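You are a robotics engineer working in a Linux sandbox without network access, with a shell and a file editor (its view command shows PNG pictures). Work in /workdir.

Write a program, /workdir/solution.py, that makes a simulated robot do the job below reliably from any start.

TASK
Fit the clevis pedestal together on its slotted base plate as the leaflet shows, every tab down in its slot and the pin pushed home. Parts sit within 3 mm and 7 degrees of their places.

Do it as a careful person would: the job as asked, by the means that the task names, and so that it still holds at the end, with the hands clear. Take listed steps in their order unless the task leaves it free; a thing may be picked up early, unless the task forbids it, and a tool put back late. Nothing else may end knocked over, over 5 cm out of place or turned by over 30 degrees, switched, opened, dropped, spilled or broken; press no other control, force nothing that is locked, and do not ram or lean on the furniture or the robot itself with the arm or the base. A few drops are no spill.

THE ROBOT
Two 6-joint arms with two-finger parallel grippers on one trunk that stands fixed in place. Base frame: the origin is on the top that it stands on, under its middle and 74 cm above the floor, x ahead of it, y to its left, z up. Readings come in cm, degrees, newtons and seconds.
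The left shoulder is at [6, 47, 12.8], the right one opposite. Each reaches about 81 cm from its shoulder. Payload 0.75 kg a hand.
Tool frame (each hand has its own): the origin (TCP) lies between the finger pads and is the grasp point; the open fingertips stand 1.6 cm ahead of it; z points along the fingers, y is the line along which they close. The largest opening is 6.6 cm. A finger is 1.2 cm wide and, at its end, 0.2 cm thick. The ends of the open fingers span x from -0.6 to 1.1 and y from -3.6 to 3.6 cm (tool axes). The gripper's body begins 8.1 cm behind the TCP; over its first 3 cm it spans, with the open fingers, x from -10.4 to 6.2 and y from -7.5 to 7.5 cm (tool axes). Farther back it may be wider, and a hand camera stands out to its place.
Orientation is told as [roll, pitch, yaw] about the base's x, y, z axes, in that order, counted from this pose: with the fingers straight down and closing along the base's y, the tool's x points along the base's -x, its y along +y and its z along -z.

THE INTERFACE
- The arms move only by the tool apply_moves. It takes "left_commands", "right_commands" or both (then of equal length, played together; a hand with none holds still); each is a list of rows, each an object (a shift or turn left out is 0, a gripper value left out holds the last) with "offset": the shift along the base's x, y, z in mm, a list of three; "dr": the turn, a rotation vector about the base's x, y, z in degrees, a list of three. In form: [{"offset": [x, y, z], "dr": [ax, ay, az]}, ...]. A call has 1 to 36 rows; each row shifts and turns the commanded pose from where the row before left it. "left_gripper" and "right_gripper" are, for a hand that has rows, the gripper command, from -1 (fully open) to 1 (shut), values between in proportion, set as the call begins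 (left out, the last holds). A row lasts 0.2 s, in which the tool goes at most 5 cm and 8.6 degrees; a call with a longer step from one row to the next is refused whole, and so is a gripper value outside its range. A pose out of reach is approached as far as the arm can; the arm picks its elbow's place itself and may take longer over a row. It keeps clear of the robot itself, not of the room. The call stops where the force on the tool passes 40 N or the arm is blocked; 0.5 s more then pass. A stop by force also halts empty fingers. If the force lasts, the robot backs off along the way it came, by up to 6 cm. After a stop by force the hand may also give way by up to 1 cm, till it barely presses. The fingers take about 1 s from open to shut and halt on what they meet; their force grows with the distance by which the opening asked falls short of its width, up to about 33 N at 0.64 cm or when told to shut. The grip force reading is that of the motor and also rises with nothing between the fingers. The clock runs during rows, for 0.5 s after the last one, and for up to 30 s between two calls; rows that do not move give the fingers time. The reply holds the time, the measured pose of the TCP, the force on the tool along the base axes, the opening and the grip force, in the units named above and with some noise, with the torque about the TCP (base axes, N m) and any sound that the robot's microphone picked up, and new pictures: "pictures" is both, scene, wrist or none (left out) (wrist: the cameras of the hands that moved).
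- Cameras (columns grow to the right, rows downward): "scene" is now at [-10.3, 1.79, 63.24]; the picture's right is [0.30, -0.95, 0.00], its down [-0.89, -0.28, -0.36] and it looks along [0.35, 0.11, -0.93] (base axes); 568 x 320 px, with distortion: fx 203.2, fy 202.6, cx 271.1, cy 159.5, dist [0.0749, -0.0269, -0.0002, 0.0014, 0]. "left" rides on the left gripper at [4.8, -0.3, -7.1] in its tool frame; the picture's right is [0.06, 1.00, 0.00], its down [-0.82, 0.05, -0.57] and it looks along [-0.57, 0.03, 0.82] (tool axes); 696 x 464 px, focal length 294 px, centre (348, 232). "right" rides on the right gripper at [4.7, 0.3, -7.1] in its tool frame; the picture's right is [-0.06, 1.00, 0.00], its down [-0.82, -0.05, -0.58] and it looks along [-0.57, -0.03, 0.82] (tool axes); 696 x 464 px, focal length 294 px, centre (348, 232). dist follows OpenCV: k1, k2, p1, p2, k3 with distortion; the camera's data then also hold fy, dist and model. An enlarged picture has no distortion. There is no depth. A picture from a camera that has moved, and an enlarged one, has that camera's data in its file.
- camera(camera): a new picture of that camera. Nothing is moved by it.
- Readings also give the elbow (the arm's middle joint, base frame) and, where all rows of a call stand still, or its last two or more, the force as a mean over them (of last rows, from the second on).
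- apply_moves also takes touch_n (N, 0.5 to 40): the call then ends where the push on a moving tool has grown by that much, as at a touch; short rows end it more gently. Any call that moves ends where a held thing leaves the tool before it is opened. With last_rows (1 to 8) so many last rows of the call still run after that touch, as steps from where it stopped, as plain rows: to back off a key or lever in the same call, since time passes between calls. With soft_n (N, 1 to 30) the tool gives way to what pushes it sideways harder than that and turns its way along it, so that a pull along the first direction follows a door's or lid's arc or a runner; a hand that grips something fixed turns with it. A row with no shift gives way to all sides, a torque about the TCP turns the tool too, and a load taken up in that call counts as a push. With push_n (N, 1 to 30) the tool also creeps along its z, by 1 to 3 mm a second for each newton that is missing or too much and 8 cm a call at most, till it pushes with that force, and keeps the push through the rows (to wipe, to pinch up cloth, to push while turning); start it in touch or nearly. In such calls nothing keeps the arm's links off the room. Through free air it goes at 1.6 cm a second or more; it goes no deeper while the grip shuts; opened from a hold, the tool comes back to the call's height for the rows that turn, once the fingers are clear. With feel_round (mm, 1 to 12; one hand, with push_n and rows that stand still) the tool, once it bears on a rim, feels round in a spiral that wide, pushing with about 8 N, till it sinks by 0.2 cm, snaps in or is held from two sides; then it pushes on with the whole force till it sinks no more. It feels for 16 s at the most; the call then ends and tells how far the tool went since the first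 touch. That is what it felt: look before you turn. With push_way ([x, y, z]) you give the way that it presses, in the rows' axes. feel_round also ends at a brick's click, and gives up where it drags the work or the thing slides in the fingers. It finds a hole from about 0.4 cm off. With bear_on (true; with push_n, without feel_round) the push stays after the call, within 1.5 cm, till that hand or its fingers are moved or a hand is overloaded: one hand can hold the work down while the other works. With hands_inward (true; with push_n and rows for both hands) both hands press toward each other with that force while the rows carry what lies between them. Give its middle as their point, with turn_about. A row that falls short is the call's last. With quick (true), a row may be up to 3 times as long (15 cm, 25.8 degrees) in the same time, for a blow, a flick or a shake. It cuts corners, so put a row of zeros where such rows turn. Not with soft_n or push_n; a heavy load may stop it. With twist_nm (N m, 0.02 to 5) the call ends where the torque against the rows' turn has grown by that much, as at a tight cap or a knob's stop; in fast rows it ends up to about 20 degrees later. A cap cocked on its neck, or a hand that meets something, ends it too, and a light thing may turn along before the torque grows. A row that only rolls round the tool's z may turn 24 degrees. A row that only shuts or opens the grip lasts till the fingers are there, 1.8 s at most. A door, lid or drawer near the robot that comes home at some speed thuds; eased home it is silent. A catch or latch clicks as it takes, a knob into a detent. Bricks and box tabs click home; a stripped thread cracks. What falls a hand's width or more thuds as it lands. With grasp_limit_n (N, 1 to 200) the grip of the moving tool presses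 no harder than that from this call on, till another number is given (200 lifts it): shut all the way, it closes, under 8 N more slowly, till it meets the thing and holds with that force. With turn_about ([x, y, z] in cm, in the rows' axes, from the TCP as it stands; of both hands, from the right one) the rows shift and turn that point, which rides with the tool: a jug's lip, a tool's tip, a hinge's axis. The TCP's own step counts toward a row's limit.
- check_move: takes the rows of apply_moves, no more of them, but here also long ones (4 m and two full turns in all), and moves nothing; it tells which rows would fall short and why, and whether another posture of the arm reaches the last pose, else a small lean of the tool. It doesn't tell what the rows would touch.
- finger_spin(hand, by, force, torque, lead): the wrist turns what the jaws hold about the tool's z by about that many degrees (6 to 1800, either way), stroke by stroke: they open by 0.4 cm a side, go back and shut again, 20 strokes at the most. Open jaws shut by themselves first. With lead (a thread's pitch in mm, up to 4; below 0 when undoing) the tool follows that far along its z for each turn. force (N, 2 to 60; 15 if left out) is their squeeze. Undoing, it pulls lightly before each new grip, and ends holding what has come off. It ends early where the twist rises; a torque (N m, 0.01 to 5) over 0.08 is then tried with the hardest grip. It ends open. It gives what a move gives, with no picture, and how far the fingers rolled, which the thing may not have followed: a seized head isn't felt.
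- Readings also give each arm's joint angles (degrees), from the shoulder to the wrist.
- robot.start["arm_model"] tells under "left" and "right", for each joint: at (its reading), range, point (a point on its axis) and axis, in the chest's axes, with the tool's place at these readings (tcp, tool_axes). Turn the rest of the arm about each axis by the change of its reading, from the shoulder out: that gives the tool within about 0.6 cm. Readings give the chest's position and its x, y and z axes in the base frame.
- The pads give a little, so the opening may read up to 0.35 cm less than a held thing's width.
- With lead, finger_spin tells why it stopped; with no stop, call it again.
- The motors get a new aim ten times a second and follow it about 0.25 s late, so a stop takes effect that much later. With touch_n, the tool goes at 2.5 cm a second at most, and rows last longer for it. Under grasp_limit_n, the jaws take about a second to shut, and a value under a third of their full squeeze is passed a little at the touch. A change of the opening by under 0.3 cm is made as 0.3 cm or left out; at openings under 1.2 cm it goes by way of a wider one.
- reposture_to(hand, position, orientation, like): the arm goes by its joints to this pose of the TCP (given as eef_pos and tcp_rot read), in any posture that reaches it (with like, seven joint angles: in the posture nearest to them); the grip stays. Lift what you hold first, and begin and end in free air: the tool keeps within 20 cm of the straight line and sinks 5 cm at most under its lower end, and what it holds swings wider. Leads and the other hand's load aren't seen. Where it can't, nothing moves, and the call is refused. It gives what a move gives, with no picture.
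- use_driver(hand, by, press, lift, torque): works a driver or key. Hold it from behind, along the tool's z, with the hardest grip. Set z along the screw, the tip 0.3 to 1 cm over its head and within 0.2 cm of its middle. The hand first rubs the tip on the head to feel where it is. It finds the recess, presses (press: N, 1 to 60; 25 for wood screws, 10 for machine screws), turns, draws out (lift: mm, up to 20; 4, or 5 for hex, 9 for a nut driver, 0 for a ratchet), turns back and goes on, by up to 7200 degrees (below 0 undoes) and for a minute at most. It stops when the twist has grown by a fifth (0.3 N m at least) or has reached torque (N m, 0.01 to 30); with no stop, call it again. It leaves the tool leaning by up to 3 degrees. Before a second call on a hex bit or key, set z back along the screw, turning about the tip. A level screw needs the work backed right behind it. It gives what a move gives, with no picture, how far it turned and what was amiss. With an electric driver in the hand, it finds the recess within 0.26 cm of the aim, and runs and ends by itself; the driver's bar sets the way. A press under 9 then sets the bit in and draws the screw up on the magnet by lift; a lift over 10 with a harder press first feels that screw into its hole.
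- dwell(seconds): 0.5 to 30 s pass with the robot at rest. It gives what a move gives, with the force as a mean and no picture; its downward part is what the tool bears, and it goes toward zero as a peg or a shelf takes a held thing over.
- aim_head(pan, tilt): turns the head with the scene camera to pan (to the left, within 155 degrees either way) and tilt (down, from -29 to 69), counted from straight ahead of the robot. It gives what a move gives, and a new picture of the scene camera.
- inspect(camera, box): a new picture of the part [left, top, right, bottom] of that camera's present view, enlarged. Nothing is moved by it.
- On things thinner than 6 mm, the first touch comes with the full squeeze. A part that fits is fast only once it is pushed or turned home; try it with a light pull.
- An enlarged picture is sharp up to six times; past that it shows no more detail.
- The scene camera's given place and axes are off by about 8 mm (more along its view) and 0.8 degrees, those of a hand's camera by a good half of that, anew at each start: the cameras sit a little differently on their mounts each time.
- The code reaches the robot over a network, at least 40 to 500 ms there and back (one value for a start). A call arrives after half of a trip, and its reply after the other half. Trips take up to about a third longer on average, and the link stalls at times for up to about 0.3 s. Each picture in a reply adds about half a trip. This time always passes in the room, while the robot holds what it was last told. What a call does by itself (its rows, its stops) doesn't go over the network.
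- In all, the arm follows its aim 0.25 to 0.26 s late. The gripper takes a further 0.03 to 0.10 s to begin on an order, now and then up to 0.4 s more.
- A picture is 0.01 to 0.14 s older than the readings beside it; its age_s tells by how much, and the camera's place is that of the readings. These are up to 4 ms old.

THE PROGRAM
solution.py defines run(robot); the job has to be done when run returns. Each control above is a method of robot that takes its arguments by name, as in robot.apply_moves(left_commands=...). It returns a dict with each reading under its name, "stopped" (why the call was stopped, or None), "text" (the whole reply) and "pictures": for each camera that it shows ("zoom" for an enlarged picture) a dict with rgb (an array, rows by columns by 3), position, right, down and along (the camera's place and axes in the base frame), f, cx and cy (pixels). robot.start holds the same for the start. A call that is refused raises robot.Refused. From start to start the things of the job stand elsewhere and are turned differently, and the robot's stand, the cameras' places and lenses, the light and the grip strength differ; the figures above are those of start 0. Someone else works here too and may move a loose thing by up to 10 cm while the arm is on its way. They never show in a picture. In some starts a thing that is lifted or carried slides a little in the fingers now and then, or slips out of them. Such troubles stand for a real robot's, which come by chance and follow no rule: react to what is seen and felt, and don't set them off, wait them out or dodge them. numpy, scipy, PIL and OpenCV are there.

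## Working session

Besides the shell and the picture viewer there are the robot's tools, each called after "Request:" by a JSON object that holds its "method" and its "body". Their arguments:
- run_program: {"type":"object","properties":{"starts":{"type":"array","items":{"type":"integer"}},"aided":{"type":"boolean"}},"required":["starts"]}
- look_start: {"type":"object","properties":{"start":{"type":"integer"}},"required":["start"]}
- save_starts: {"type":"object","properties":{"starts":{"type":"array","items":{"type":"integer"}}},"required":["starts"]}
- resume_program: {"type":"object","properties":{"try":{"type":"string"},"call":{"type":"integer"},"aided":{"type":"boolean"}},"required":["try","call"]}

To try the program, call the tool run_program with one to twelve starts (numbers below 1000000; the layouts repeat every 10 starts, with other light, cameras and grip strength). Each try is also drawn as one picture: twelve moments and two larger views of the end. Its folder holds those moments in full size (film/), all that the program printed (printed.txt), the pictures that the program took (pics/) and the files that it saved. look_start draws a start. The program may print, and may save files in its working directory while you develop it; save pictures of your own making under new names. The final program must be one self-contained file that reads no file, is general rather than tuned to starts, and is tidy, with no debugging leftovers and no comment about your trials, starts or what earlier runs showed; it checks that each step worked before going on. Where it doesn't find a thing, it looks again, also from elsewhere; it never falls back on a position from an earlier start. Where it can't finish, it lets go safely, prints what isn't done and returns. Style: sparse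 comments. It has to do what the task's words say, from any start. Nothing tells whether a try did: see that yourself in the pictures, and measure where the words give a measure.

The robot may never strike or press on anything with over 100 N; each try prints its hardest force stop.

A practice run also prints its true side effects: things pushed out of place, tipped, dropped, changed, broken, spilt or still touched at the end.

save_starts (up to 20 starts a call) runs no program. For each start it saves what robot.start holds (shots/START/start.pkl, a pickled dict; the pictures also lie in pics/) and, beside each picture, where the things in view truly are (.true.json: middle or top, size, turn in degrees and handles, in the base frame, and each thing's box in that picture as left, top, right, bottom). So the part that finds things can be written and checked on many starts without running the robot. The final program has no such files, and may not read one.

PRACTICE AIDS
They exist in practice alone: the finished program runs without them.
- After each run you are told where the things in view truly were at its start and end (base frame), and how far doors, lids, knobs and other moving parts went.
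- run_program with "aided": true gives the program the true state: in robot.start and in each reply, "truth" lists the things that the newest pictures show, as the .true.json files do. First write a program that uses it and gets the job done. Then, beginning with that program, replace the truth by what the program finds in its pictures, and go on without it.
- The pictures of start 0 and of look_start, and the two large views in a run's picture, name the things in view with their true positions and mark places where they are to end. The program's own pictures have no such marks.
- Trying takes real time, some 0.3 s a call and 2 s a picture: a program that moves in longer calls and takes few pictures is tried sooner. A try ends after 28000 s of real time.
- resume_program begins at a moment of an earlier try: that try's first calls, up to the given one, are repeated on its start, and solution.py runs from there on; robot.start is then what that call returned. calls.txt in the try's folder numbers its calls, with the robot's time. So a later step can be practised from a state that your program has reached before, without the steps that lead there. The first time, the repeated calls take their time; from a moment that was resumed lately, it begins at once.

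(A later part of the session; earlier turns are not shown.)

```bash
cd /workdir && cat src/a_geom.py src/b_shape.py src/c_parts.py
```

```text
"""Fits the clevis pedestal together: edge models track the parts, one hand sets them, the other watches.

Lengths are in mm and angles in radians; poses are 4x4 matrices in the base frame.
"""
from functools import cached_property
from itertools import product

import cv2
import numpy as np
from scipy.spatial import ConvexHull, cKDTree
from scipy.spatial.transform import Rotation

DEG = np.pi / 180
X, Y, Z = np.eye(3)


# ---------------------------------------------------------------- geometry

def rot(w):
    return cv2.Rodrigues(np.asarray(w, float))[0]


def rotvec(R):
    return Rotation.from_matrix(R[:3, :3]).as_rotvec()


def pose(p=(0, 0, 0), R=None):
    T = np.eye(4)
    T[:3, 3] = p
    if R is not None:
        T[:3, :3] = R
    return T


def level(x, y, z, yaw=0.0):
    return pose((x, y, z), rot(Z * yaw))


def inv(T):
    return pose(-T[:3, :3].T @ T[:3, 3], T[:3, :3].T)


def carry(T, p):
    return np.asarray(p, float) @ T[:3, :3].T + T[:3, 3]


def shifted(T, d):
    return pose(T[:3, 3] + d, T[:3, :3])


def motion(twist, pivot):
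    """The rigid motion that turns by twist[3:] about the pivot and shifts by twist[:3]."""
    R = rot(twist[3:])
    return pose(pivot + twist[:3] - R @ pivot, R)


def gap(A, B):
    """Shift and turn that lead from pose B to pose A."""
    return np.r_[A[:3, 3] - B[:3, 3], rotvec(A[:3, :3] @ B[:3, :3].T)]


def yaw_of(T):
    return np.arctan2(T[1, 0], T[0, 0])


def wrap(a, period=2 * np.pi):
    return (a + period / 2) % period - period / 2


def norm(v):
    return float(np.linalg.norm(v))


def unit(v):
    return v / (np.linalg.norm(v, axis=-1, keepdims=True) + 1e-12)


def spread(mm, degrees, axes=None):
    """Square root of a pose covariance with these deviations along and about the axes."""
    R = np.eye(3) if axes is None else axes[:3, :3]
    sigma = np.r_[np.ones(3) * mm, np.ones(3) * degrees * DEG]
    return (np.kron(np.eye(2), R) * sigma)[:, sigma > 0]


# ---------------------------------------------------------------- shapes

FLAT = np.eye(3)
UPRIGHT = np.array([X, Z, -Y]).T
LENGTHWISE = np.array([Y, Z, X]).T


def pieces(length, step):
    n = max(1, round(length / step))
    return [((i + 0.5) / n, length / n) for i in range(n)]


def thinned(points, cell):
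    return points[np.unique(np.floor(points / cell), axis=0, return_index=True)[1]]


class Section:
    """A solid that is given by a plane outline with holes."""
    CELL = 0.2

    def __init__(self, loops, axes, step):
        self.loops = []
        for k, loop in enumerate(np.array(loop, float) for loop in loops):
            area = cv2.contourArea(loop.astype(np.float32), oriented=True)
            self.loops.append(loop if (area > 0) == (k == 0) else loop[::-1])
        self.axes, self.step, self.corner = axes, step, self.loops[0].min(0) - self.CELL
        mask = np.zeros(np.ceil(np.ptp(self.loops[0], axis=0) / self.CELL).astype(int)[::-1] + 3, np.uint8)
        for k, loop in enumerate(self.loops):
            corners = np.round((loop - self.corner) / self.CELL * 16).astype(np.int32)
            cv2.fillPoly(mask, [corners], int(k == 0), shift=4)
        self.solid = cv2.erode(mask, np.ones((3, 3), np.uint8), iterations=2).astype(bool)

    def corners(self):
        """Each corner with the side after it and the direction of the side before it."""
        for loop in self.loops:
            sides = np.roll(loop, -1, 0) - loop
            yield from zip(loop, sides, unit(np.roll(sides, 1, 0)))

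    def edges(self):
        """Rows of point, tangent, both faces' normals, length and kind (0 convex, 1 concave, 2 smooth)."""
        rows = np.array(list(self.rows()))
        rows[:, :12] = (rows[:, :12].reshape(-1, 4, 3) @ self.axes.T).reshape(-1, 12)
        return rows

    def hides(self, eye, points):
        eye = np.broadcast_to(eye @ self.axes, points.shape)
        ray = points @ self.axes - eye
        ray[np.abs(ray) < 1e-9] = 1e-9
        a, b = (self.low + 0.2 - eye) / ray, (self.high - 0.2 - eye) / ray
        near = np.maximum(np.minimum(a, b).max(1), 0)
        far = np.minimum(np.maximum(a, b).min(1), 1 - 0.5 / np.linalg.norm(ray, axis=1))
        hidden = near < far
        if hidden.any():
            t = near[hidden, None] + (far - near)[hidden, None] * np.linspace(0, 1, 20)
            cell = (self.flatten(eye[hidden, None] + t[..., None] * ray[hidden, None]) - self.corner) / self.CELL
            cell = (cell + 0.5).astype(int).clip(0, np.array(self.solid.shape[::-1]) - 1)
            hidden[hidden] = self.solid[cell[..., 1], cell[..., 0]].any(1)
        return hidden


class Prism(Section):
    """The outline drawn out from w0 to w1 along the third axis."""

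    def __init__(self, loops, w0, w1, axes=FLAT, step=1.5):
        super().__init__(loops, axes, step)
        self.low, self.high = np.r_[self.loops[0].min(0), w0], np.r_[self.loops[0].max(0), w1]

    def flatten(self, p):
        return p[..., :2]

    def cloud(self):
        inside = np.argwhere(self.solid[::15, ::15])[:, ::-1] * 15 * self.CELL + self.corner
        faces = [np.c_[inside, np.full(len(inside), w)] @ self.axes.T for w in (self.low[2], self.high[2])]
        return thinned(np.vstack([self.edges()[:, :3], *faces]), 3)

    def rows(self):
        w0, w1 = self.low[2], self.high[2]
        for a, side, s in self.corners():
            t = unit(side)
            for part, length in pieces(norm(side), self.step):
                for w, up in ((w0, -1), (w1, 1)):
                    yield [*(a + side * part), w, *t, 0, 0, 0, up, t[1], -t[0], 0, length, 0]
            kind = 2 if s @ t > np.cos(32 * DEG) else int(s[0] * t[1] < s[1] * t[0])
            for part, length in pieces(w1 - w0, self.step):
                yield [*a, w0 + (w1 - w0) * part, 0, 0, 1, s[1], -s[0], 0, t[1], -t[0], 0, length, kind]


class Lathe(Section):
    """An outline of radius and height, spun about the third axis."""

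    def __init__(self, profile, axes=FLAT, step=1.5):
        super().__init__([profile], axes, step)
        (_, w0), (r, w1) = self.loops[0].min(0), self.loops[0].max(0)
        self.low, self.high = np.array([-r, -r, w0]), np.array([r, r, w1])

    def flatten(self, p):
        return np.stack([np.hypot(p[..., 0], p[..., 1]), p[..., 2]], -1)

    def cloud(self):
        return thinned(self.edges()[:, :3], 3)

    def rows(self):
        def spin(r, w, angle):
            return r * np.cos(angle), r * np.sin(angle), w

        half = np.pi / 48
        for a, side, s in self.corners():
            t = unit(side)
            for angle in np.arange(48) * 2 * half:
                if a[0] > 0:
                    yield [*spin(*a, angle), *spin(1, 0, angle + np.pi / 2), *spin(s[1], -s[0], angle),
                           *spin(t[1], -t[0], angle), 2 * half * a[0], int(s[0] * t[1] < s[1] * t[0])]
                for part, length in pieces(norm(side), self.step) if side[1] else ():
                    yield [*spin(*(a + side * part), angle), *spin(*t, angle), *spin(t[1], -t[0], angle - half),
                           *spin(t[1], -t[0], angle + half), length, 2]


class Hull:
    """A convex body that has no edges to look for."""

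    def __init__(self, corners):
        self.hull = ConvexHull(corners)
        planes = np.unique(self.hull.equations.round(4), axis=0)
        self.normals, self.offsets = planes[:, :3], planes[:, 3]

    def edges(self):
        return np.zeros((0, 14))

    def cloud(self):
        points = []
        for a, b, c in self.hull.points[self.hull.simplices]:
            n = int(max(norm(a - b), norm(b - c), norm(c - a)) / 14) + 1
            points += [a + (b - a) * i / n + (c - a) * j / n for i in range(n + 1) for j in range(n + 1 - i)]
        return thinned(np.vstack([self.hull.points, points]), 8)

    def distance(self, points):
        return (points @ self.normals.T + self.offsets).max(1)

    def hides(self, eye, points):
        rate = (points - eye) @ self.normals.T
        rate[np.abs(rate) < 1e-9] = 1e-9
        t = -(self.normals @ eye + self.offsets) / rate
        enters = np.where(rate < 0, t, 0).max(1)
        return (enters > 0) & (enters < np.where(rate > 0, t, 1).min(1).clip(None, 1))


class Wire:
    """A line that shows from every side and hides nothing."""

    def __init__(self, corners, step=1.5):
        self.corners, self.step = np.array(corners, float), step

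    def edges(self):
        return np.array([[*(a + (b - a) * part), *unit(b - a), *Z, *-Z, length, 0]
                         for a, b in zip(self.corners, self.corners[1:])
                         for part, length in pieces(norm(b - a), self.step)])

    def hides(self, eye, points):
        return np.zeros(len(points), bool)


class Shape:
    def __init__(self, *solids):
        self.solids = solids
        self.rows = np.vstack([solid.edges() for solid in solids])

    @cached_property
    def cloud(self):
        return np.vstack([solid.cloud() for solid in self.solids])

    @cached_property
    def middle(self):
        return self.cloud.mean(0)

    @cached_property
    def radius(self):
        return np.linalg.norm(self.cloud - self.middle, axis=1).max()

    @cached_property
    def envelope(self):
        low, high = self.cloud.min(0), self.cloud.max(0)
        return Shape(Hull(list(product(*zip(low, high)))))

    def outline(self, eye):
        """Points, tangents and lengths of the edges that are turned toward the eye."""
        rows = self.rows
        to_eye = unit(eye - rows[:, :3])
        a, b = (to_eye * rows[:, 6:9]).sum(1), (to_eye * rows[:, 9:12]).sum(1)
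        rows = rows[np.choose(rows[:, 13].astype(int), [np.maximum(a, b) > 0.05, np.minimum(a, b) > 0.05, a * b < 0])]
        return rows[:, :3], rows[:, 3:6], rows[:, 12]


class Body:
    def __init__(self, shape, T):
        self.shape, self.T = shape, T

    @property
    def at(self):
        return self.T[:3, 3]

    @property
    def cloud(self):
        return carry(self.T, self.shape.cloud)

    def hides(self, eye, points):
        back = inv(self.T)
        eye, points = carry(back, eye), carry(back, points)
        return np.any([solid.hides(eye, points) for solid in self.shape.solids], axis=0)


def over(body, point):
    return bool(body.hides(point + 300 * Z, (point - 300 * Z)[None])[0])


def clearance(hulls, points):
    """How near the points come to bodies that are made of hulls."""
    return min(solid.distance(local).min(initial=1e3) for body in hulls
               for local in [carry(inv(body.T), points)] for solid in body.shape.solids)


def block(x0, x1, y0, y1, z0, z1):
    return [(x, y, z) for x in (x0, x1) for y in (y0, y1) for z in (z0, z1)]


def arc(x, y, rx, ry, start, end, n):
    a = np.linspace(start, end, n) * DEG
    return list(zip(x + rx * np.cos(a), y + ry * np.sin(a)))


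def circle(x, y, r, n=32):
    return arc(x, y, r, r, 0, 360, n + 1)[:-1]


def box(x, y, w, h):
    return [(x - w / 2, y - h / 2), (x + w / 2, y - h / 2), (x + w / 2, y + h / 2), (x - w / 2, y + h / 2)]


def rounded(w, h, r):
    corners = [(1, 1), (-1, 1), (-1, -1), (1, -1)]
    return [p for k, (i, j) in enumerate(corners)
            for p in arc(i * (w / 2 - r), j * (h / 2 - r), r, r, 90 * k, 90 * k + 90, 5)]


def tab(x, width, z, reach, chamfer=1.2):
    """Outline of a tab on the edge at z, from left to right."""
    a, b, c = x - width / 2, x + width / 2, z + reach - np.sign(reach) * chamfer
    return [(a, z), (a, c), (a + chamfer, z + reach), (b - chamfer, z + reach), (b, c), (b, z)]


def notch(x, width, z, end, lead=2.0):
    a, b, c = x - width / 2, x + width / 2, z + np.sign(end - z) * lead
    return [(a - lead, z), (a, c), (a, end), (b, end), (b, c), (b + lead, z)]


# ---------------------------------------------------------------- the parts

PLATE, TAB, WEB = 6.0, 5.5, 50.0
PAIR = (-1, 1)


def upright(outline, *holes, thickness=5.0):
    return Shape(Prism([outline, *holes], -thickness / 2, thickness / 2, UPRIGHT, 1.0))


WEB_SLOTS = [box(23 * i, 18 * j, 22.5, 5.5) for i in PAIR for j in PAIR]
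BASE = Shape(Prism([rounded(190, 130, 3.5), *WEB_SLOTS, *(box(66 * i, 0, 24.5, 5.5) for i in PAIR),
                    *(box(45 * i, 40 * j, 5.5, 16.5) for i in (-1, 0, 1) for j in PAIR),
                    *(circle(78 * i, 48 * j, 7.25) for i in PAIR for j in PAIR)], -PLATE, 0))
TOP = Shape(Prism([rounded(120, 56, 3.2), *WEB_SLOTS, *(box(13 * i, 0, 6.5, 20.5) for i in PAIR)], -3, 3, step=1.0))
LONG = upright([(-60, 0), *tab(-23, 22, 0, -TAB), *tab(23, 22, 0, -TAB), (60, 0)]
               + [(-60, WEB), *notch(-45, 5.6, WEB, 24.7), *tab(-23, 22, WEB, TAB), *notch(0, 5.6, WEB, 24.7),
                  *tab(23, 22, WEB, TAB), *notch(45, 5.6, WEB, 24.7), (60, WEB)][::-1])
CROSS = upright([(-55, 0), *tab(-40, 16, 0, -TAB), *notch(-18, 5.6, 0, 25.3), *notch(18, 5.6, 0, 25.3),
                 *tab(40, 16, 0, -TAB), (55, 0), (55, 8), (28, WEB), (-28, WEB), (-55, 8)])
GUSSET = upright([(-20, 0), *tab(-2, 24, 0, -TAB), (20, 0), (20, 8), (-8, 44), (-20, 44)])
LUG_SIDE = [(22, 0), (19.9, 27.5), (18.1, 34.5), (13.7, 40.5), (7.3, 44.5)]
LUG = upright([*tab(0, 20, 0, -TAB), *LUG_SIDE, (0, 46), *((-x, z) for x, z in LUG_SIDE[::-1])],
              circle(0, 26, 8.4), thickness=6.0)
BOSS = Shape(Lathe([(4.4, -TAB), (5.8, -TAB), (7, -4.3), (7, 0), (11, 0), (11, 13), (10, 14), (5.3, 14), (4.4, 13.1)]))
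PIN = Shape(Lathe([(0, -14), (10.5, -14), (12, -12.5), (12, 0), (8, 0), (8, 53.5), (5.5, 56), (0, 56)], LENGTHWISE))


TABLE, STEEL, WOOD, BRASS = range(4)
TIP = np.array([2.7, 0, 16])


def spun(axis, count):
    return [rot(axis * 2 * np.pi * k / count) for k in range(count)]


def rails(length, thickness=5.0):
    return Shape(*(Prism([box(0, side * (thickness / 2 + 3.6), length, 5)], -TAB, 8.5) for side in PAIR))


def faces(thickness, *places):
    return [((x, 0, z), Y, thickness, 0, cost) for x, z, cost in places]


def rims(axis, width, *places):
    return [((x, 0, z), axis, width, depth, 2 - depth / 10) for x, z in places for depth in (1.8, 8)]


class Kind:
    """A sort of part.

    seats: its places on the base plate; out: the way out of them; gates: how far out it meets each opening;
    berth: how far along its own x it keeps off its neighbour while it comes down;
    short: how far out the fingers have to leave it; crown: where it is pressed home;
    turns: the rotations that leave it alike; rests: how it can stand or lie; rack: what holds it on a board;
    pinches: middle, closing axis, width, how far the fingertips go past the middle, and a cost.
    """

    def __init__(self, name, shape, seats, turns, rests, rack=None, pinches=(), crown=(0, 0, 0),
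                 gates=(TAB,), out=Z, berth=0, short=0, hues=(STEEL,)):
        self.name, self.shape, self.seats, self.rests, self.rack, self.berth = name, shape, seats, rests, rack, berth
        self.crown, self.gates, self.out, self.short, self.hues = np.array(crown), gates, out, short, hues
        self.turns = np.array([pose(R=R) for R in turns])
        self.centre = np.mean(turns, axis=0) @ shape.middle
        self.footing = -(rack or shape).cloud[:, 2].min()
        grips, figures = [], []
        for middle, axis, width, depth, cost in pinches:
            for side, R in product(PAIR, spun(axis, 48)):
                ahead = R @ (X if axis is Z else -Z)
                axes = np.array([np.cross(axis * side, ahead), axis * side, ahead]).T
                grips.append(pose(middle + ahead * depth, axes) @ pose(-TIP))
                figures.append((width, cost))
        self.grips, (self.widths, self.costs) = np.array(grips), np.reshape(figures, (-1, 2)).T

    def heights(self, turns, raised):
        """Of the part's middle in these attitudes, on the table or on a board."""
        bare = -(turns[:, 2] @ (self.shape.cloud - self.shape.middle).T).min(1)
        return PLATE + np.where(turns[:, 2, 2] > 0.999, self.shape.middle[2] + self.footing, bare) if raised else bare


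SIDES = [FLAT, UPRIGHT, UPRIGHT.T]
PLINTH = Kind('base plate', BASE, [], spun(Z, 2), [FLAT], None,
              [((78, 58.8 * j, -2), Y, 12.4, 2, 0) for j in PAIR] + [((88.8, 48 * j, -2), X, 12.4, 2, 0) for j in PAIR])
STEPS = [
    Kind('long web', LONG, [level(0, 18 * j, 0) for j in PAIR], spun(Z, 2), SIDES, rails(121),
         faces(5, (0, 29, 0), (23, 28, 0.6), (0, 13, 0.5), (44, 13, 1.5))
         + rims(Z, WEB, (53, 25)) + rims(Z, 61, (18, 25)), (0, 0, WEB)),
    Kind('cross web', CROSS, [level(45 * i, 0, 0, np.pi / 2) for i in (-1, 0, 1)], spun(Z, 2), SIDES, rails(111),
         faces(5, (2, 33, 0), (0, 20, 0.5), (33, 15, 1.5)) + rims(Z, WEB, (0, 25)), (0, 0, WEB),
         gates=(WEB, 24.7, TAB)),
    Kind('end gusset', GUSSET, [level(68, 0, 0), level(-68, 0, 0, np.pi)], [FLAT], SIDES, rails(51),
         faces(5, (-5, 18, 0), (-1, 14, 0), (-10, 26, 0.3), (5, 12, 0.3), (-10, 9, 0.4))
         + rims(X, 40, (0, 4)) + rims(Z, 49.5, (-11, 19.2)), (-13, 0, 44), berth=10),
    Kind('threaded boss', BOSS, [level(78 * i, 48 * j, 0) for i in PAIR for j in PAIR], spun(Z, 24), spun(X, 4)[:3],
         None, [((0, 0, 9), Y, 22, 4.5, 0), ((0, 0, 4.25), Z, 19.5, 7, 1), ((0, 0, 5), Y, 22, 4, 0.8)], (0, 0, 14),
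         hues=(WOOD, STEEL)),
    Kind('top plate', TOP, [level(0, 0, WEB + 3)], [a @ b for a in spun(Z, 2) for b in spun(X, 2)], [FLAT],
         Shape(*(Prism([box(36 * i, 0, 8, 44)], -15, -3) for i in PAIR)),
         [((0, 0, 0), Y, 56, 2, 0.6), ((11, 0, 0), Y, 56, 6, 0), ((42, 0, 0), Z, 6, 0, 1), ((0, 12, 0), Z, 6, 0, 1)],
         (0, 0, 3)),
    Kind('clevis lug', LUG, [level(13 * i, 0, WEB + PLATE, np.pi / 2) for i in PAIR], spun(Z, 2), SIDES, rails(51, 6),
         faces(6, (0, 27, 0), (0, 12, 0.2), (12, 18, 0.5)) + rims(X, 43, (0, 8)) + rims(Z, 51.5, (0, 20.2)),
         (0, 0, 46)),
    Kind('clevis pin', PIN, [level(-16, 0, WEB + PLATE + 26)], spun(X, 24), [FLAT],
         Shape(*(Prism([box(x, 0, 8, 26)], -16, 0.5) for x in (8, 32))),
         [((-7, 0, 0), Y, 24, 5, 0), ((20, 0, 0), Y, 16, 4, 0), ((45, 0, 0), Y, 16, 5, 0.3)], (-14, 0, 0),
         gates=(56, 30), out=-X, short=9, hues=(BRASS,)),
]


class Part(Body):
    def __init__(self, kind, T):
        super().__init__(kind.shape, T)
        self.kind, self.seat, self.doubted, self.presses = kind, None, False, 0


def nearest(kind, T, to):
    """The pose that looks like T and is turned least from the other."""
    return T @ kind.turns[np.einsum('ij,kji->k', to[:3, :3].T @ T[:3, :3], kind.turns[:, :3, :3]).argmax()]


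def deviation(kind, T, to):
    """By how much such a part is shifted and turned from one pose to the other."""
    turn = rotvec(inv(to) @ nearest(kind, T, to))
    if len(kind.turns) > 4:
        turn = np.cross(turn, kind.out)
    return norm(carry(T, kind.centre) - carry(to, kind.centre)), norm(turn)


def misfit(kind, T, to):
    return np.dot(deviation(kind, T, to), (1, kind.shape.radius))
```

```bash
cd /workdir && cat src/d_vision.py src/e_arm.py
```

```text
# ---------------------------------------------------------------- seeing

BINS = 8


def camera_pose(picture):
    axes = np.array([picture['right'], picture['down'], picture['along']]).T
    return pose(np.array(picture['position']) * 10, Rotation.from_matrix(axes).as_matrix())


class View:
    """A picture, its camera and its edges."""

    def __init__(self, picture, name=''):
        self.name, self.q, self.hands, self.rgb = name, None, [], np.ascontiguousarray(picture['rgb'])
        self.f, self.centre = picture['f'], np.array([picture['cx'], picture['cy']]) - 0.5
        self.told = self.T = camera_pose(picture)
        self.size = np.array(self.rgb.shape[1::-1])
        tone = cv2.GaussianBlur(self.rgb.astype(np.float32), (0, 0), 0.7)
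        self.gx = cv2.Scharr(tone, cv2.CV_32F, 1, 0, scale=1 / 32)
        self.gy = cv2.Scharr(tone, cv2.CV_32F, 0, 1, scale=1 / 32)
        light = cv2.blur(cv2.cvtColor(tone, cv2.COLOR_RGB2GRAY), (5, 5)) + 60
        grain = np.median(np.linalg.norm(self.gx[::3, ::3], axis=2) / light[::3, ::3])
        self.faint = light * np.float32(max(0.007, 2.5 * grain))
        self._distances = None

    @property
    def eye(self):
        return self.T[:3, 3]

    def put(self, T):
        self.hands = [Body(body.shape, T @ inv(self.T) @ body.T) for body in self.hands]
        self.T = T

    def project(self, points):
        p = carry(inv(self.T), points)
        return p[..., :2] / np.maximum(p[..., 2:], 1) * self.f + self.centre

    def on_plane(self, pixel, z):
        pixel = np.asarray(pixel, float)
        ray = np.concatenate([(pixel - self.centre) / self.f, np.ones_like(pixel[..., :1])], -1) @ self.T[:3, :3].T
        return self.eye + ray * (z - self.eye[2]) / ray[..., 2:]

    def distances(self):
        """For each direction of edge, every pixel's distance to the nearest such edge."""
        if self._distances is None:
            add = np.ones((1, 3), np.float32)
            xx, yy, xy = (cv2.transform(a * b, add) for a, b in
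                          ((self.gx, self.gx), (self.gy, self.gy), (self.gx, self.gy)))
            angle = 0.5 * np.arctan2(2 * xy, xx - yy)
            strength = np.sqrt(np.hypot(xx - yy, 2 * xy)) * (100 / self.faint)
            edge = cv2.Canny((strength * np.cos(angle)).astype(np.int16), (strength * np.sin(angle)).astype(np.int16),
                             90, 170, L2gradient=True) > 0
            rows, cols = np.nonzero(edge)
            maps = []
            for k in range(BINS):
                alike = np.abs(wrap(angle[rows, cols] - k * np.pi / BINS, np.pi)) < 0.9 * np.pi / BINS
                clear = np.ones(edge.shape, np.uint8)
                clear[rows[alike], cols[alike]] = 0
                maps.append(cv2.distanceTransform(clear, cv2.DIST_L2, 3))
            self._distances = np.minimum(np.array(maps), 99)
        return self._distances

    def crossings(self, pixels, normals, reach, count=3):
        """Offsets and weights of the clearest edges along each normal."""
        steps = np.arange(-reach - 1, reach + 1.5, 0.5)
        along = normals[:, ::-1] * [-1, 1]
        grid = (pixels[:, None, None] + along[:, None, None] * np.array([-1.0, 0, 1])[:, None, None]
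                + normals[:, None, None] * steps[:, None]).astype(np.float32).reshape(len(pixels), -1, 2)
        gx, gy = (cv2.remap(g, grid, None, cv2.INTER_CUBIC).reshape(len(pixels), 3, -1, 3).mean(1)
                  for g in (self.gx, self.gy))
        nx, ny = normals[:, 0, None, None], normals[:, 1, None, None]
        across = np.linalg.norm(gx * nx + gy * ny, axis=2)
        askew = np.linalg.norm(gx * ny - gy * nx, axis=2)[:, 1:-1]
        a, b, c = across[:, :-2], across[:, 1:-1], across[:, 2:]
        nearby = cv2.dilate(across, np.ones((1, 13), np.uint8))[:, 1:-1]
        height = np.where((b > a) & (b >= c) & (b > 1.5 * askew) & (b > 0.3 * nearby), b, 0)
        offset = steps[1:-1] + 0.25 * (a - c) / np.minimum(a - 2 * b + c, -1e-9) * (height > 0)
        best = np.argsort(-height, axis=1)[:, :count]
        u, v = pixels.clip(0, self.size - 1).astype(int).T
        height = (np.take_along_axis(height, best, 1) / self.faint[v, u, None]) ** 3
        return np.take_along_axis(offset, best, 1), height / (height + 1)


class Trace:
    """The visible edge points of some bodies in one view, and how they move with the bodies."""

    def __init__(self, view, bodies, others, limit=900):
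        self.view = view
        parts = []
        for body in bodies:
            p, t, length = body.shape.outline(carry(inv(body.T), view.eye))
            parts.append(np.c_[carry(body.T, p), t @ body.T[:3, :3].T, length])
        rows = np.vstack(parts)
        pixels = view.project(rows[:, :3])
        ahead = (rows[:, :3] - view.eye) @ view.T[:3, 2] > 15
        rows = rows[ahead & (pixels > 4).all(1) & (pixels < view.size - 5).all(1)]
        for body in [*bodies, *view.hands, *others]:
            if len(rows):
                rows = rows[~body.hides(view.eye, rows[:, :3])]
        if len(rows) > limit:
            rows = rows[np.random.default_rng(0).choice(len(rows), limit, replace=False)]
        self.points, self.tangents = rows[:, :3], rows[:, 3:6]
        along = view.project(self.points + self.tangents * rows[:, 6:]) - view.project(self.points)
        self.weights = np.minimum(np.linalg.norm(along, axis=1) / 4, 1)

    def place(self, move, pivot):
        """Pixels, normals, weights and the pixels' derivatives by a twist about the pivot."""
        view = self.view
        points = carry(move, self.points)
        R = view.T[:3, :3]
        p = (points - view.eye) @ R
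        depth = np.maximum(p[:, 2:], 5)
        flat = p[:, :2] / depth
        shift = (R.T[None, :2] - flat[:, :, None] * R[:, 2]) * (view.f / depth)[:, :, None]
        along = np.einsum('nij,nj->ni', shift, self.tangents @ move[:3, :3].T)
        rates = np.concatenate([shift, np.cross((points - pivot)[:, None], shift)], axis=2)
        return flat * view.f + view.centre, unit(along)[:, ::-1] * [1, -1], self.weights, rates


class Fit:
    """A motion that lays models on their pictures: its share of matched edge, amount and covariance."""

    def __init__(self, move, z, share=0.0, amount=0.0, score=-1e9, cov=None, shares=()):
        self.move, self.z, self.share, self.amount = move, z, share, amount
        self.score, self.cov, self.shares = score, cov, shares


def guesses(traces, S, pivot, count, rounds=5, crowd=1200):
    """Distinct promising motions, by annealed sampling on the edge distance maps."""
    rng = np.random.default_rng(1)
    data = []
    for trace in traces:
        pixels, normals, weights, rates = trace.place(np.eye(4), pivot)
        pick = rng.permutation(len(pixels))[:200]
        bins = np.round(np.arctan2(normals[pick, 1], normals[pick, 0]) * BINS / np.pi).astype(int) % BINS
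        data.append((trace.view, pixels[pick].astype(np.float32), (rates[pick] @ S).astype(np.float32), bins,
                     (weights[pick] * len(pixels) / len(pick)).astype(np.float32)))
    total = sum(d[4].sum() for d in data)
    metric = sum(np.einsum('nik,nil,n->kl', d[2], d[2], d[4]) for d in data) / total
    gains, ways = np.linalg.eigh(metric)
    gains = np.sqrt(np.maximum(gains, 1e-9))

    def cost(z, cap):
        value = 0.004 * (z ** 2).sum(1)
        for view, pixels, rates, bins, weights in data:
            u, v = ((pixels[:, k] + z.astype(np.float32) @ rates[:, k].T + 0.5).clip(0, view.size[k] - 1)
                    .astype(np.int32) for k in (0, 1))
            found = view.distances().ravel()[(bins * view.size[1] + v) * view.size[0] + u]
            value += np.minimum(found, cap) @ weights / (cap * total)
        return value

    z = rng.normal(size=(2 * crowd, S.shape[1])) * 1.2
    z[0] = 0
    for k, cap in enumerate(np.geomspace(np.clip(0.7 * gains.max(), 3, 14), 2.5, rounds)):
        z = z[np.argsort(cost(z, cap))[:400]]
        seen, kept = z @ ways * gains, []
        free = np.ones(len(z), bool)
        while free.any() and len(kept) < (count if k == rounds - 1 else 24):
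            kept.append(int(free.argmax()))
            free &= np.linalg.norm(seen - seen[kept[-1]], axis=1) > 0.6 * cap
        z = z[kept]
        if k < rounds - 1:
            noise = rng.normal(size=(crowd, len(gains))) * np.minimum(0.25 * cap / gains, 0.6) @ ways.T
            z = np.vstack([z, z[(len(z) * rng.random(crowd) ** 1.5).astype(int)] + noise])
    return list(z)


def polish(traces, S, pivot, z):
    """Robust least squares on the edges near the guess z."""
    for reach, widths in ((5, (2.2, 1.6, 1.2)), (3, (1.0, 0.8, 0.7, 0.6))):
        rates, offsets, strengths, weights = [], [], [], []
        for trace in traces:
            pixels, normals, w, rate = trace.place(motion(S @ z, pivot), pivot + (S @ z)[:3])
            found = trace.view.crossings(pixels, normals, reach)
            rates.append(np.einsum('ni,nij->nj', normals, rate) @ S)
            offsets.append(found[0])
            strengths.append(found[1])
            weights.append(w)
        ends = np.cumsum([len(w) for w in weights])[:-1]
        rates, offsets, strengths, weights = map(np.concatenate, (rates, offsets, strengths, weights))
        step = np.zeros_like(z)
        for width in widths:
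            near = strengths * np.exp(-0.5 * ((offsets - (rates @ step)[:, None]) / width) ** 2)
            belief = near / (near.sum(1, keepdims=True) + 0.2) * weights[:, None] * 0.4 / width ** 2
            info = rates.T @ (rates * belief.sum(1)[:, None]) + np.eye(len(z))
            step = np.linalg.solve(info, rates.T @ (belief * offsets).sum(1) - z)
        z = z + step
    match = weights * (strengths * np.exp(-0.5 * ((offsets - (rates @ step)[:, None]) / 0.9) ** 2)).max(1)
    shares = [m.sum() / w.sum() for m, w in zip(np.split(match, ends), np.split(weights, ends))]
    return Fit(motion(S @ z, pivot), z, match.sum() / weights.sum(), match.sum(),
               match.sum() - 0.7 * z @ z, S @ np.linalg.inv(info) @ S.T, shares)


def fit(views, bodies, others, S, pivot=None, tries=4, **search):
    """The motion of the bodies, within the spread S, that suits all views best."""
    pivot = bodies[0].at.copy() if pivot is None else pivot
    others = [body for body in others if body not in bodies]
    traces = [t for t in (Trace(view, bodies, others) for view in views) if len(t.points) > 5]
    zero = np.zeros(S.shape[1])
    if not traces:
        return Fit(np.eye(4), zero, cov=S @ S.T)
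    starts = [zero] + (guesses(traces, S, pivot, tries, **search) if tries else [])
    return max((polish(traces, S, pivot, z) for z in starts), key=lambda found: found.score)


# ---------------------------------------------------------------- the arms

DOWN = np.diag([-1.0, 1, -1])
WIDEST = 66.0
JOINTS = [0, 1, 3, 4, 5, 6]
STIFFNESS = np.array([57, 160, 175, 52, 120, 8]) * 1000.0


class Trouble(Exception):
    pass


class Link:
    """The robot and its newest readings."""

    def __init__(self, robot):
        self.robot, self.readings = robot, robot.start

    def call(self, control, **arguments):
        try:
            reply = getattr(self.robot, control)(**arguments)
        except self.robot.Refused as refusal:
            raise Trouble(f'{control} was refused: {refusal}')
        count(control, reply)  #D
        if 'left_eef_pos' in reply:
            self.readings = reply
        return reply


class Chain:
    """An arm's kinematics."""

    def __init__(self, model, chest):
        self.rest, self.limits = (np.array(model[key])[JOINTS] * DEG for key in ('at', 'range'))
        self.axes, self.points = unit(np.array(model['axis'])[JOINTS]), np.array(model['point'])[JOINTS] * 10 + chest
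        self.tool = pose(np.array(model['tcp']) * 10 + chest,
                         Rotation.from_matrix(np.array(model['tool_axes']).T).as_matrix())
        self.shoulder, elbow, wrist = self.points[[1, 2, 4]]
        self.wrist = carry(inv(self.tool), wrist)
        self.span = norm(elbow - self.shoulder) + norm(wrist - elbow)

    def frames(self, q):
        """The tool's pose, and each joint's axis and a point on it."""
        R, t, axes, points = np.eye(3), np.zeros(3), np.empty((6, 3)), np.empty((6, 3))
        for k, angle in enumerate(q - self.rest):
            axes[k], points[k] = R @ self.axes[k], R @ self.points[k] + t
            R = R @ rot(self.axes[k] * angle)
            t = points[k] - R @ self.points[k]
        return pose(t, R) @ self.tool, axes, points

    def forward(self, q):
        return self.frames(q)[0]

    def twists(self, q, pivot):
        _, axes, points = self.frames(q)
        return np.vstack([np.cross(axes, pivot - points).T, axes.T])

    def inverse(self, T, q):
        for _ in range(40):
            now, axes, points = self.frames(q)
            J = np.vstack([np.cross(axes, now[:3, 3] - points).T / 300, axes.T])
            step = np.linalg.solve(J.T @ J + 1e-7 * np.eye(6), J.T @ (gap(T, now) / [300, 300, 300, 1, 1, 1]))
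            size = np.abs(step).max()
            q = q + step * min(1, 0.5 / (size + 1e-12))
            if size < 1e-5:
                break
        return q

    def posture(self, T):
        """Joint angles that reach T with room to spare, or None."""
        ray = carry(T, self.wrist) - self.shoulder
        if norm(ray) > 0.985 * self.span or norm(ray[:2]) < 110:
            return None
        q = self.inverse(T, np.array([np.arctan2(ray[1], ray[0]) * self.axes[0, 2], 0.3, 1.5, 0, 1.2, 0]))
        q = wrap(q if wrap(q[4]) > 0 else q * [1, 1, 1, 1, -1, 1] + [0, 0, 0, np.pi, 0, np.pi])
        inside = (q > self.limits[:, 0] + 4 * DEG).all() and (q < self.limits[:, 1] - 4 * DEG).all()
        regular = q[4] > 15 * DEG and abs(q[3]) < 120 * DEG
        return q if inside and regular and norm(gap(T, self.forward(q))) < 0.01 else None


class Arm:
    """Moves one hand to true poses, allowing for the offsets, the sag and the friction of its joints."""

    def __init__(self, link, name):
        self.link, self.name = link, name
        start = link.robot.start
        self.chain = Chain(start['arm_model'][name], np.array(start['chest position']) * 10)
        self.side = np.sign(self.chain.shoulder[1])
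        self.offsets = np.zeros(6)
        self.lose_aim()
        self.lag = np.array([[0, -0.9, -0.5, 0, -0.2, 0], [0.3, 0.7, 0.55, 0.2, 0.17, 0.35]]).T * DEG
        self.lag_cov = np.tile(np.diag([0.3, 0.15]) ** 2 * DEG ** 2, (6, 1, 1))
        self.opening, self.load, self.hold, self.waiting = WIDEST, None, None, None

    def reading(self, key):
        return np.array(self.link.readings[f'{self.name}_{key}'], float)

    def told(self):
        turn = Rotation.from_euler('xyz', self.reading('tcp_rot'), degrees=True).as_matrix()
        return pose(self.reading('eef_pos') * 10, turn @ DOWN)

    def joints(self, told=None):
        return self.chain.inverse(self.told() if told is None else told, self.reading('joint angles')[JOINTS] * DEG)

    @property
    def T(self):
        return self.chain.forward(self.joints() + self.offsets)

    @property
    def width(self):
        return float(self.reading('width')) * 10

    def reaches(self, T):
        return self.chain.posture(T) is not None

    def allowed(self, T, opening):
        """Whether the robot lets fingers that are so far open come this near to the arm's own foot."""
        inward = (self.chain.shoulder - T[:3, 3]) * [1, 1, 0]
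        if norm(inward) > 200:
            return True
        wider = T[:3, 1] * np.sign(T[:3, 1] @ inward) * (opening - self.width) / 2
        T = self.chain.forward(self.chain.posture(T) - self.offsets)
        T = shifted(T, wider + 12 * unit(inward))
        way = [self.aim, pose(T[:3, 3] - 60 * unit(inward) + 120 * Z, T[:3, :3]), T]
        rows = [{'offset': step[:3].tolist(), 'dr': (step[3:] / DEG).tolist()} for step in map(gap, way[1:], way)]
        return 'no clear posture' not in self.link.call('check_move', **{self.name + '_commands': rows})['text']

    def anchor(self):
        """Commands the present pose by the joints, where the commanded pose is not known exactly."""
        if self.adrift:
            self.aim, self.drift, self.adrift = shifted(self.told(), 5 * Z), np.zeros(6), False
            self.link.call('reposture_to', hand=self.name, position=(self.aim[:3, 3] / 10).tolist(),
                           orientation=self.reading('tcp_rot').tolist())

    def lose_aim(self):
        self.aim, self.drift, self.adrift = self.told(), np.zeros(6), True

    def send(self, aims, **options):
        """Plays the commanded poses, one to a row; tells whether they all ran."""
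        rows = []
        for aim in aims:
            step = gap(aim, self.aim)
            count = int(max(norm(step[:3]) / 48, norm(step[3:]) / (8.3 * DEG))) + 1
            rows += [{'offset': (step[:3] / count).tolist(), 'dr': (step[3:] / DEG / count).tolist()}] * count
            self.aim = aim
        options[self.name + '_gripper'] = float(np.clip(1 - 2 * self.opening / WIDEST, -1, 1))
        for first in range(0, len(rows), 36):
            options[self.name + '_commands'] = rows[first:first + 36]
            stopped = self.link.call('apply_moves', **options)['stopped']
            if stopped:
                self.lose_aim()
                raise Trouble(stopped)

    def grip(self, opening, **options):
        self.opening = opening
        self.send([self.aim], **options)
        self.lag_cov[:, 0, 0] += (0.1 * DEG) ** 2

    def follow(self, path, start=None, learn=True):
        """Leads the joints through the path, each commanded ahead by what it is known to trail."""
        first = before = self.joints() if start is None else start
        aims = []
        for q in path:
            self.drift = np.clip(self.drift + (q - before) / (0.02 * DEG), -1, 1)
            aims.append(self.chain.forward(q + self.lag[:, 0] + self.lag[:, 1] * self.drift))
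            before = q
        self.send(aims)
        far = min(norm((before - first)[1:5]), 0.5)
        self.lag_cov += np.diag([0.04 + 0.5 * far, 0.02 + 0.05 * far]) ** 2 * DEG ** 2
        short = before - self.joints()
        for k in np.nonzero((np.abs(self.drift) == 1) & (np.abs(short) < 1.5 * DEG) & learn & (not self.adrift))[0]:
            h, cov = np.array([1, self.drift[k]]), self.lag_cov[k]
            gain = cov @ h / (h @ cov @ h + ((0.07 + 0.2 * far) * DEG) ** 2)
            self.lag[k] += gain * short[k]
            self.lag_cov[k] = cov - np.outer(gain, h @ cov)

    def line(self, q, goal, speed, finish):
        """Joint angles along a straight line, with steps that begin gently and end at about finish mm."""
        q, end = q + self.offsets, self.chain.posture(goal)
        start = self.chain.forward(q)
        if end is None or norm(gap(goal, start) / [60, 60, 60, 0.3, 0.3, 0.3]) < 1:
            end = self.chain.inverse(goal, q)
        if norm(gap(goal, self.chain.forward(end))) > 0.1:
            raise Trouble(f'a pose is out of the {self.name} arm\'s reach')
        length = max(norm(gap(goal, start)[:3]), 280 * norm(gap(goal, start)[3:]), 200 * np.abs(end - q).max(), 0.01)
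        left, step = [0.0], min(finish, speed)
        while left[-1] + step < length:
            left.append(left[-1] + step)
            step = min(1.7 * step, speed, max(0.5 * (length - left[-1]), 8))
        path = []
        for part in 1 - np.array(left[::-1]) / length:
            between = q + (end - q) * part
            T = pose(start[:3, 3] + (goal - start)[:3, 3] * part, self.chain.forward(between)[:3, :3])
            path.append(self.chain.inverse(T, between) - self.offsets)
        return path

    def move(self, *goals, speed=40.0, finish=1.0, learn=True):
        path = [self.joints()]
        for k, goal in enumerate(goals, 1):
            path += self.line(path[-1], goal, speed, finish if k == len(goals) else 6.0)
        self.follow(path[1:], learn=learn)

    def bear(self, steps, point):
        """Plays rows of a tool pose and the force and torque that the tool is to exert at one of its points."""
        q, aims = self.joints() + self.offsets, []
        for T, wrench in steps:
            q = self.chain.inverse(T, q)
            strain = self.chain.twists(q, carry(T, point)).T @ np.r_[wrench, 0, 0, 0][:6] / STIFFNESS
            aims.append(self.chain.forward(q - self.offsets + self.lag[:, 0] + strain))
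        self.drift = np.zeros(6)
        self.send(aims)

    def feel(self, way):
        """Has the robot feel round for the opening on whose rim the load bears."""
        self.link.call('apply_moves', push_n=6, feel_round=3, push_way=way.tolist(),
                       **{self.name + '_commands': [{'offset': [0, 0, 0]}] * 2})
        note('    feel', self.link.readings['text'].split('head pan')[1][20:].strip().replace('\n', ' '))  #D
        self.lose_aim()

    def settle(self, goal, within=0.6, point=(0, 0, 0), tries=4):
        """Corrects until the given point of the tool is that near to its place."""
        for _ in range(tries):
            T = self.T
            if norm(carry(T, point) - carry(goal, point)) < within and norm(gap(T, goal)[3:]) < 0.7 * within * DEG:
                break
            self.move(goal, speed=3.0, finish=0.5)
```

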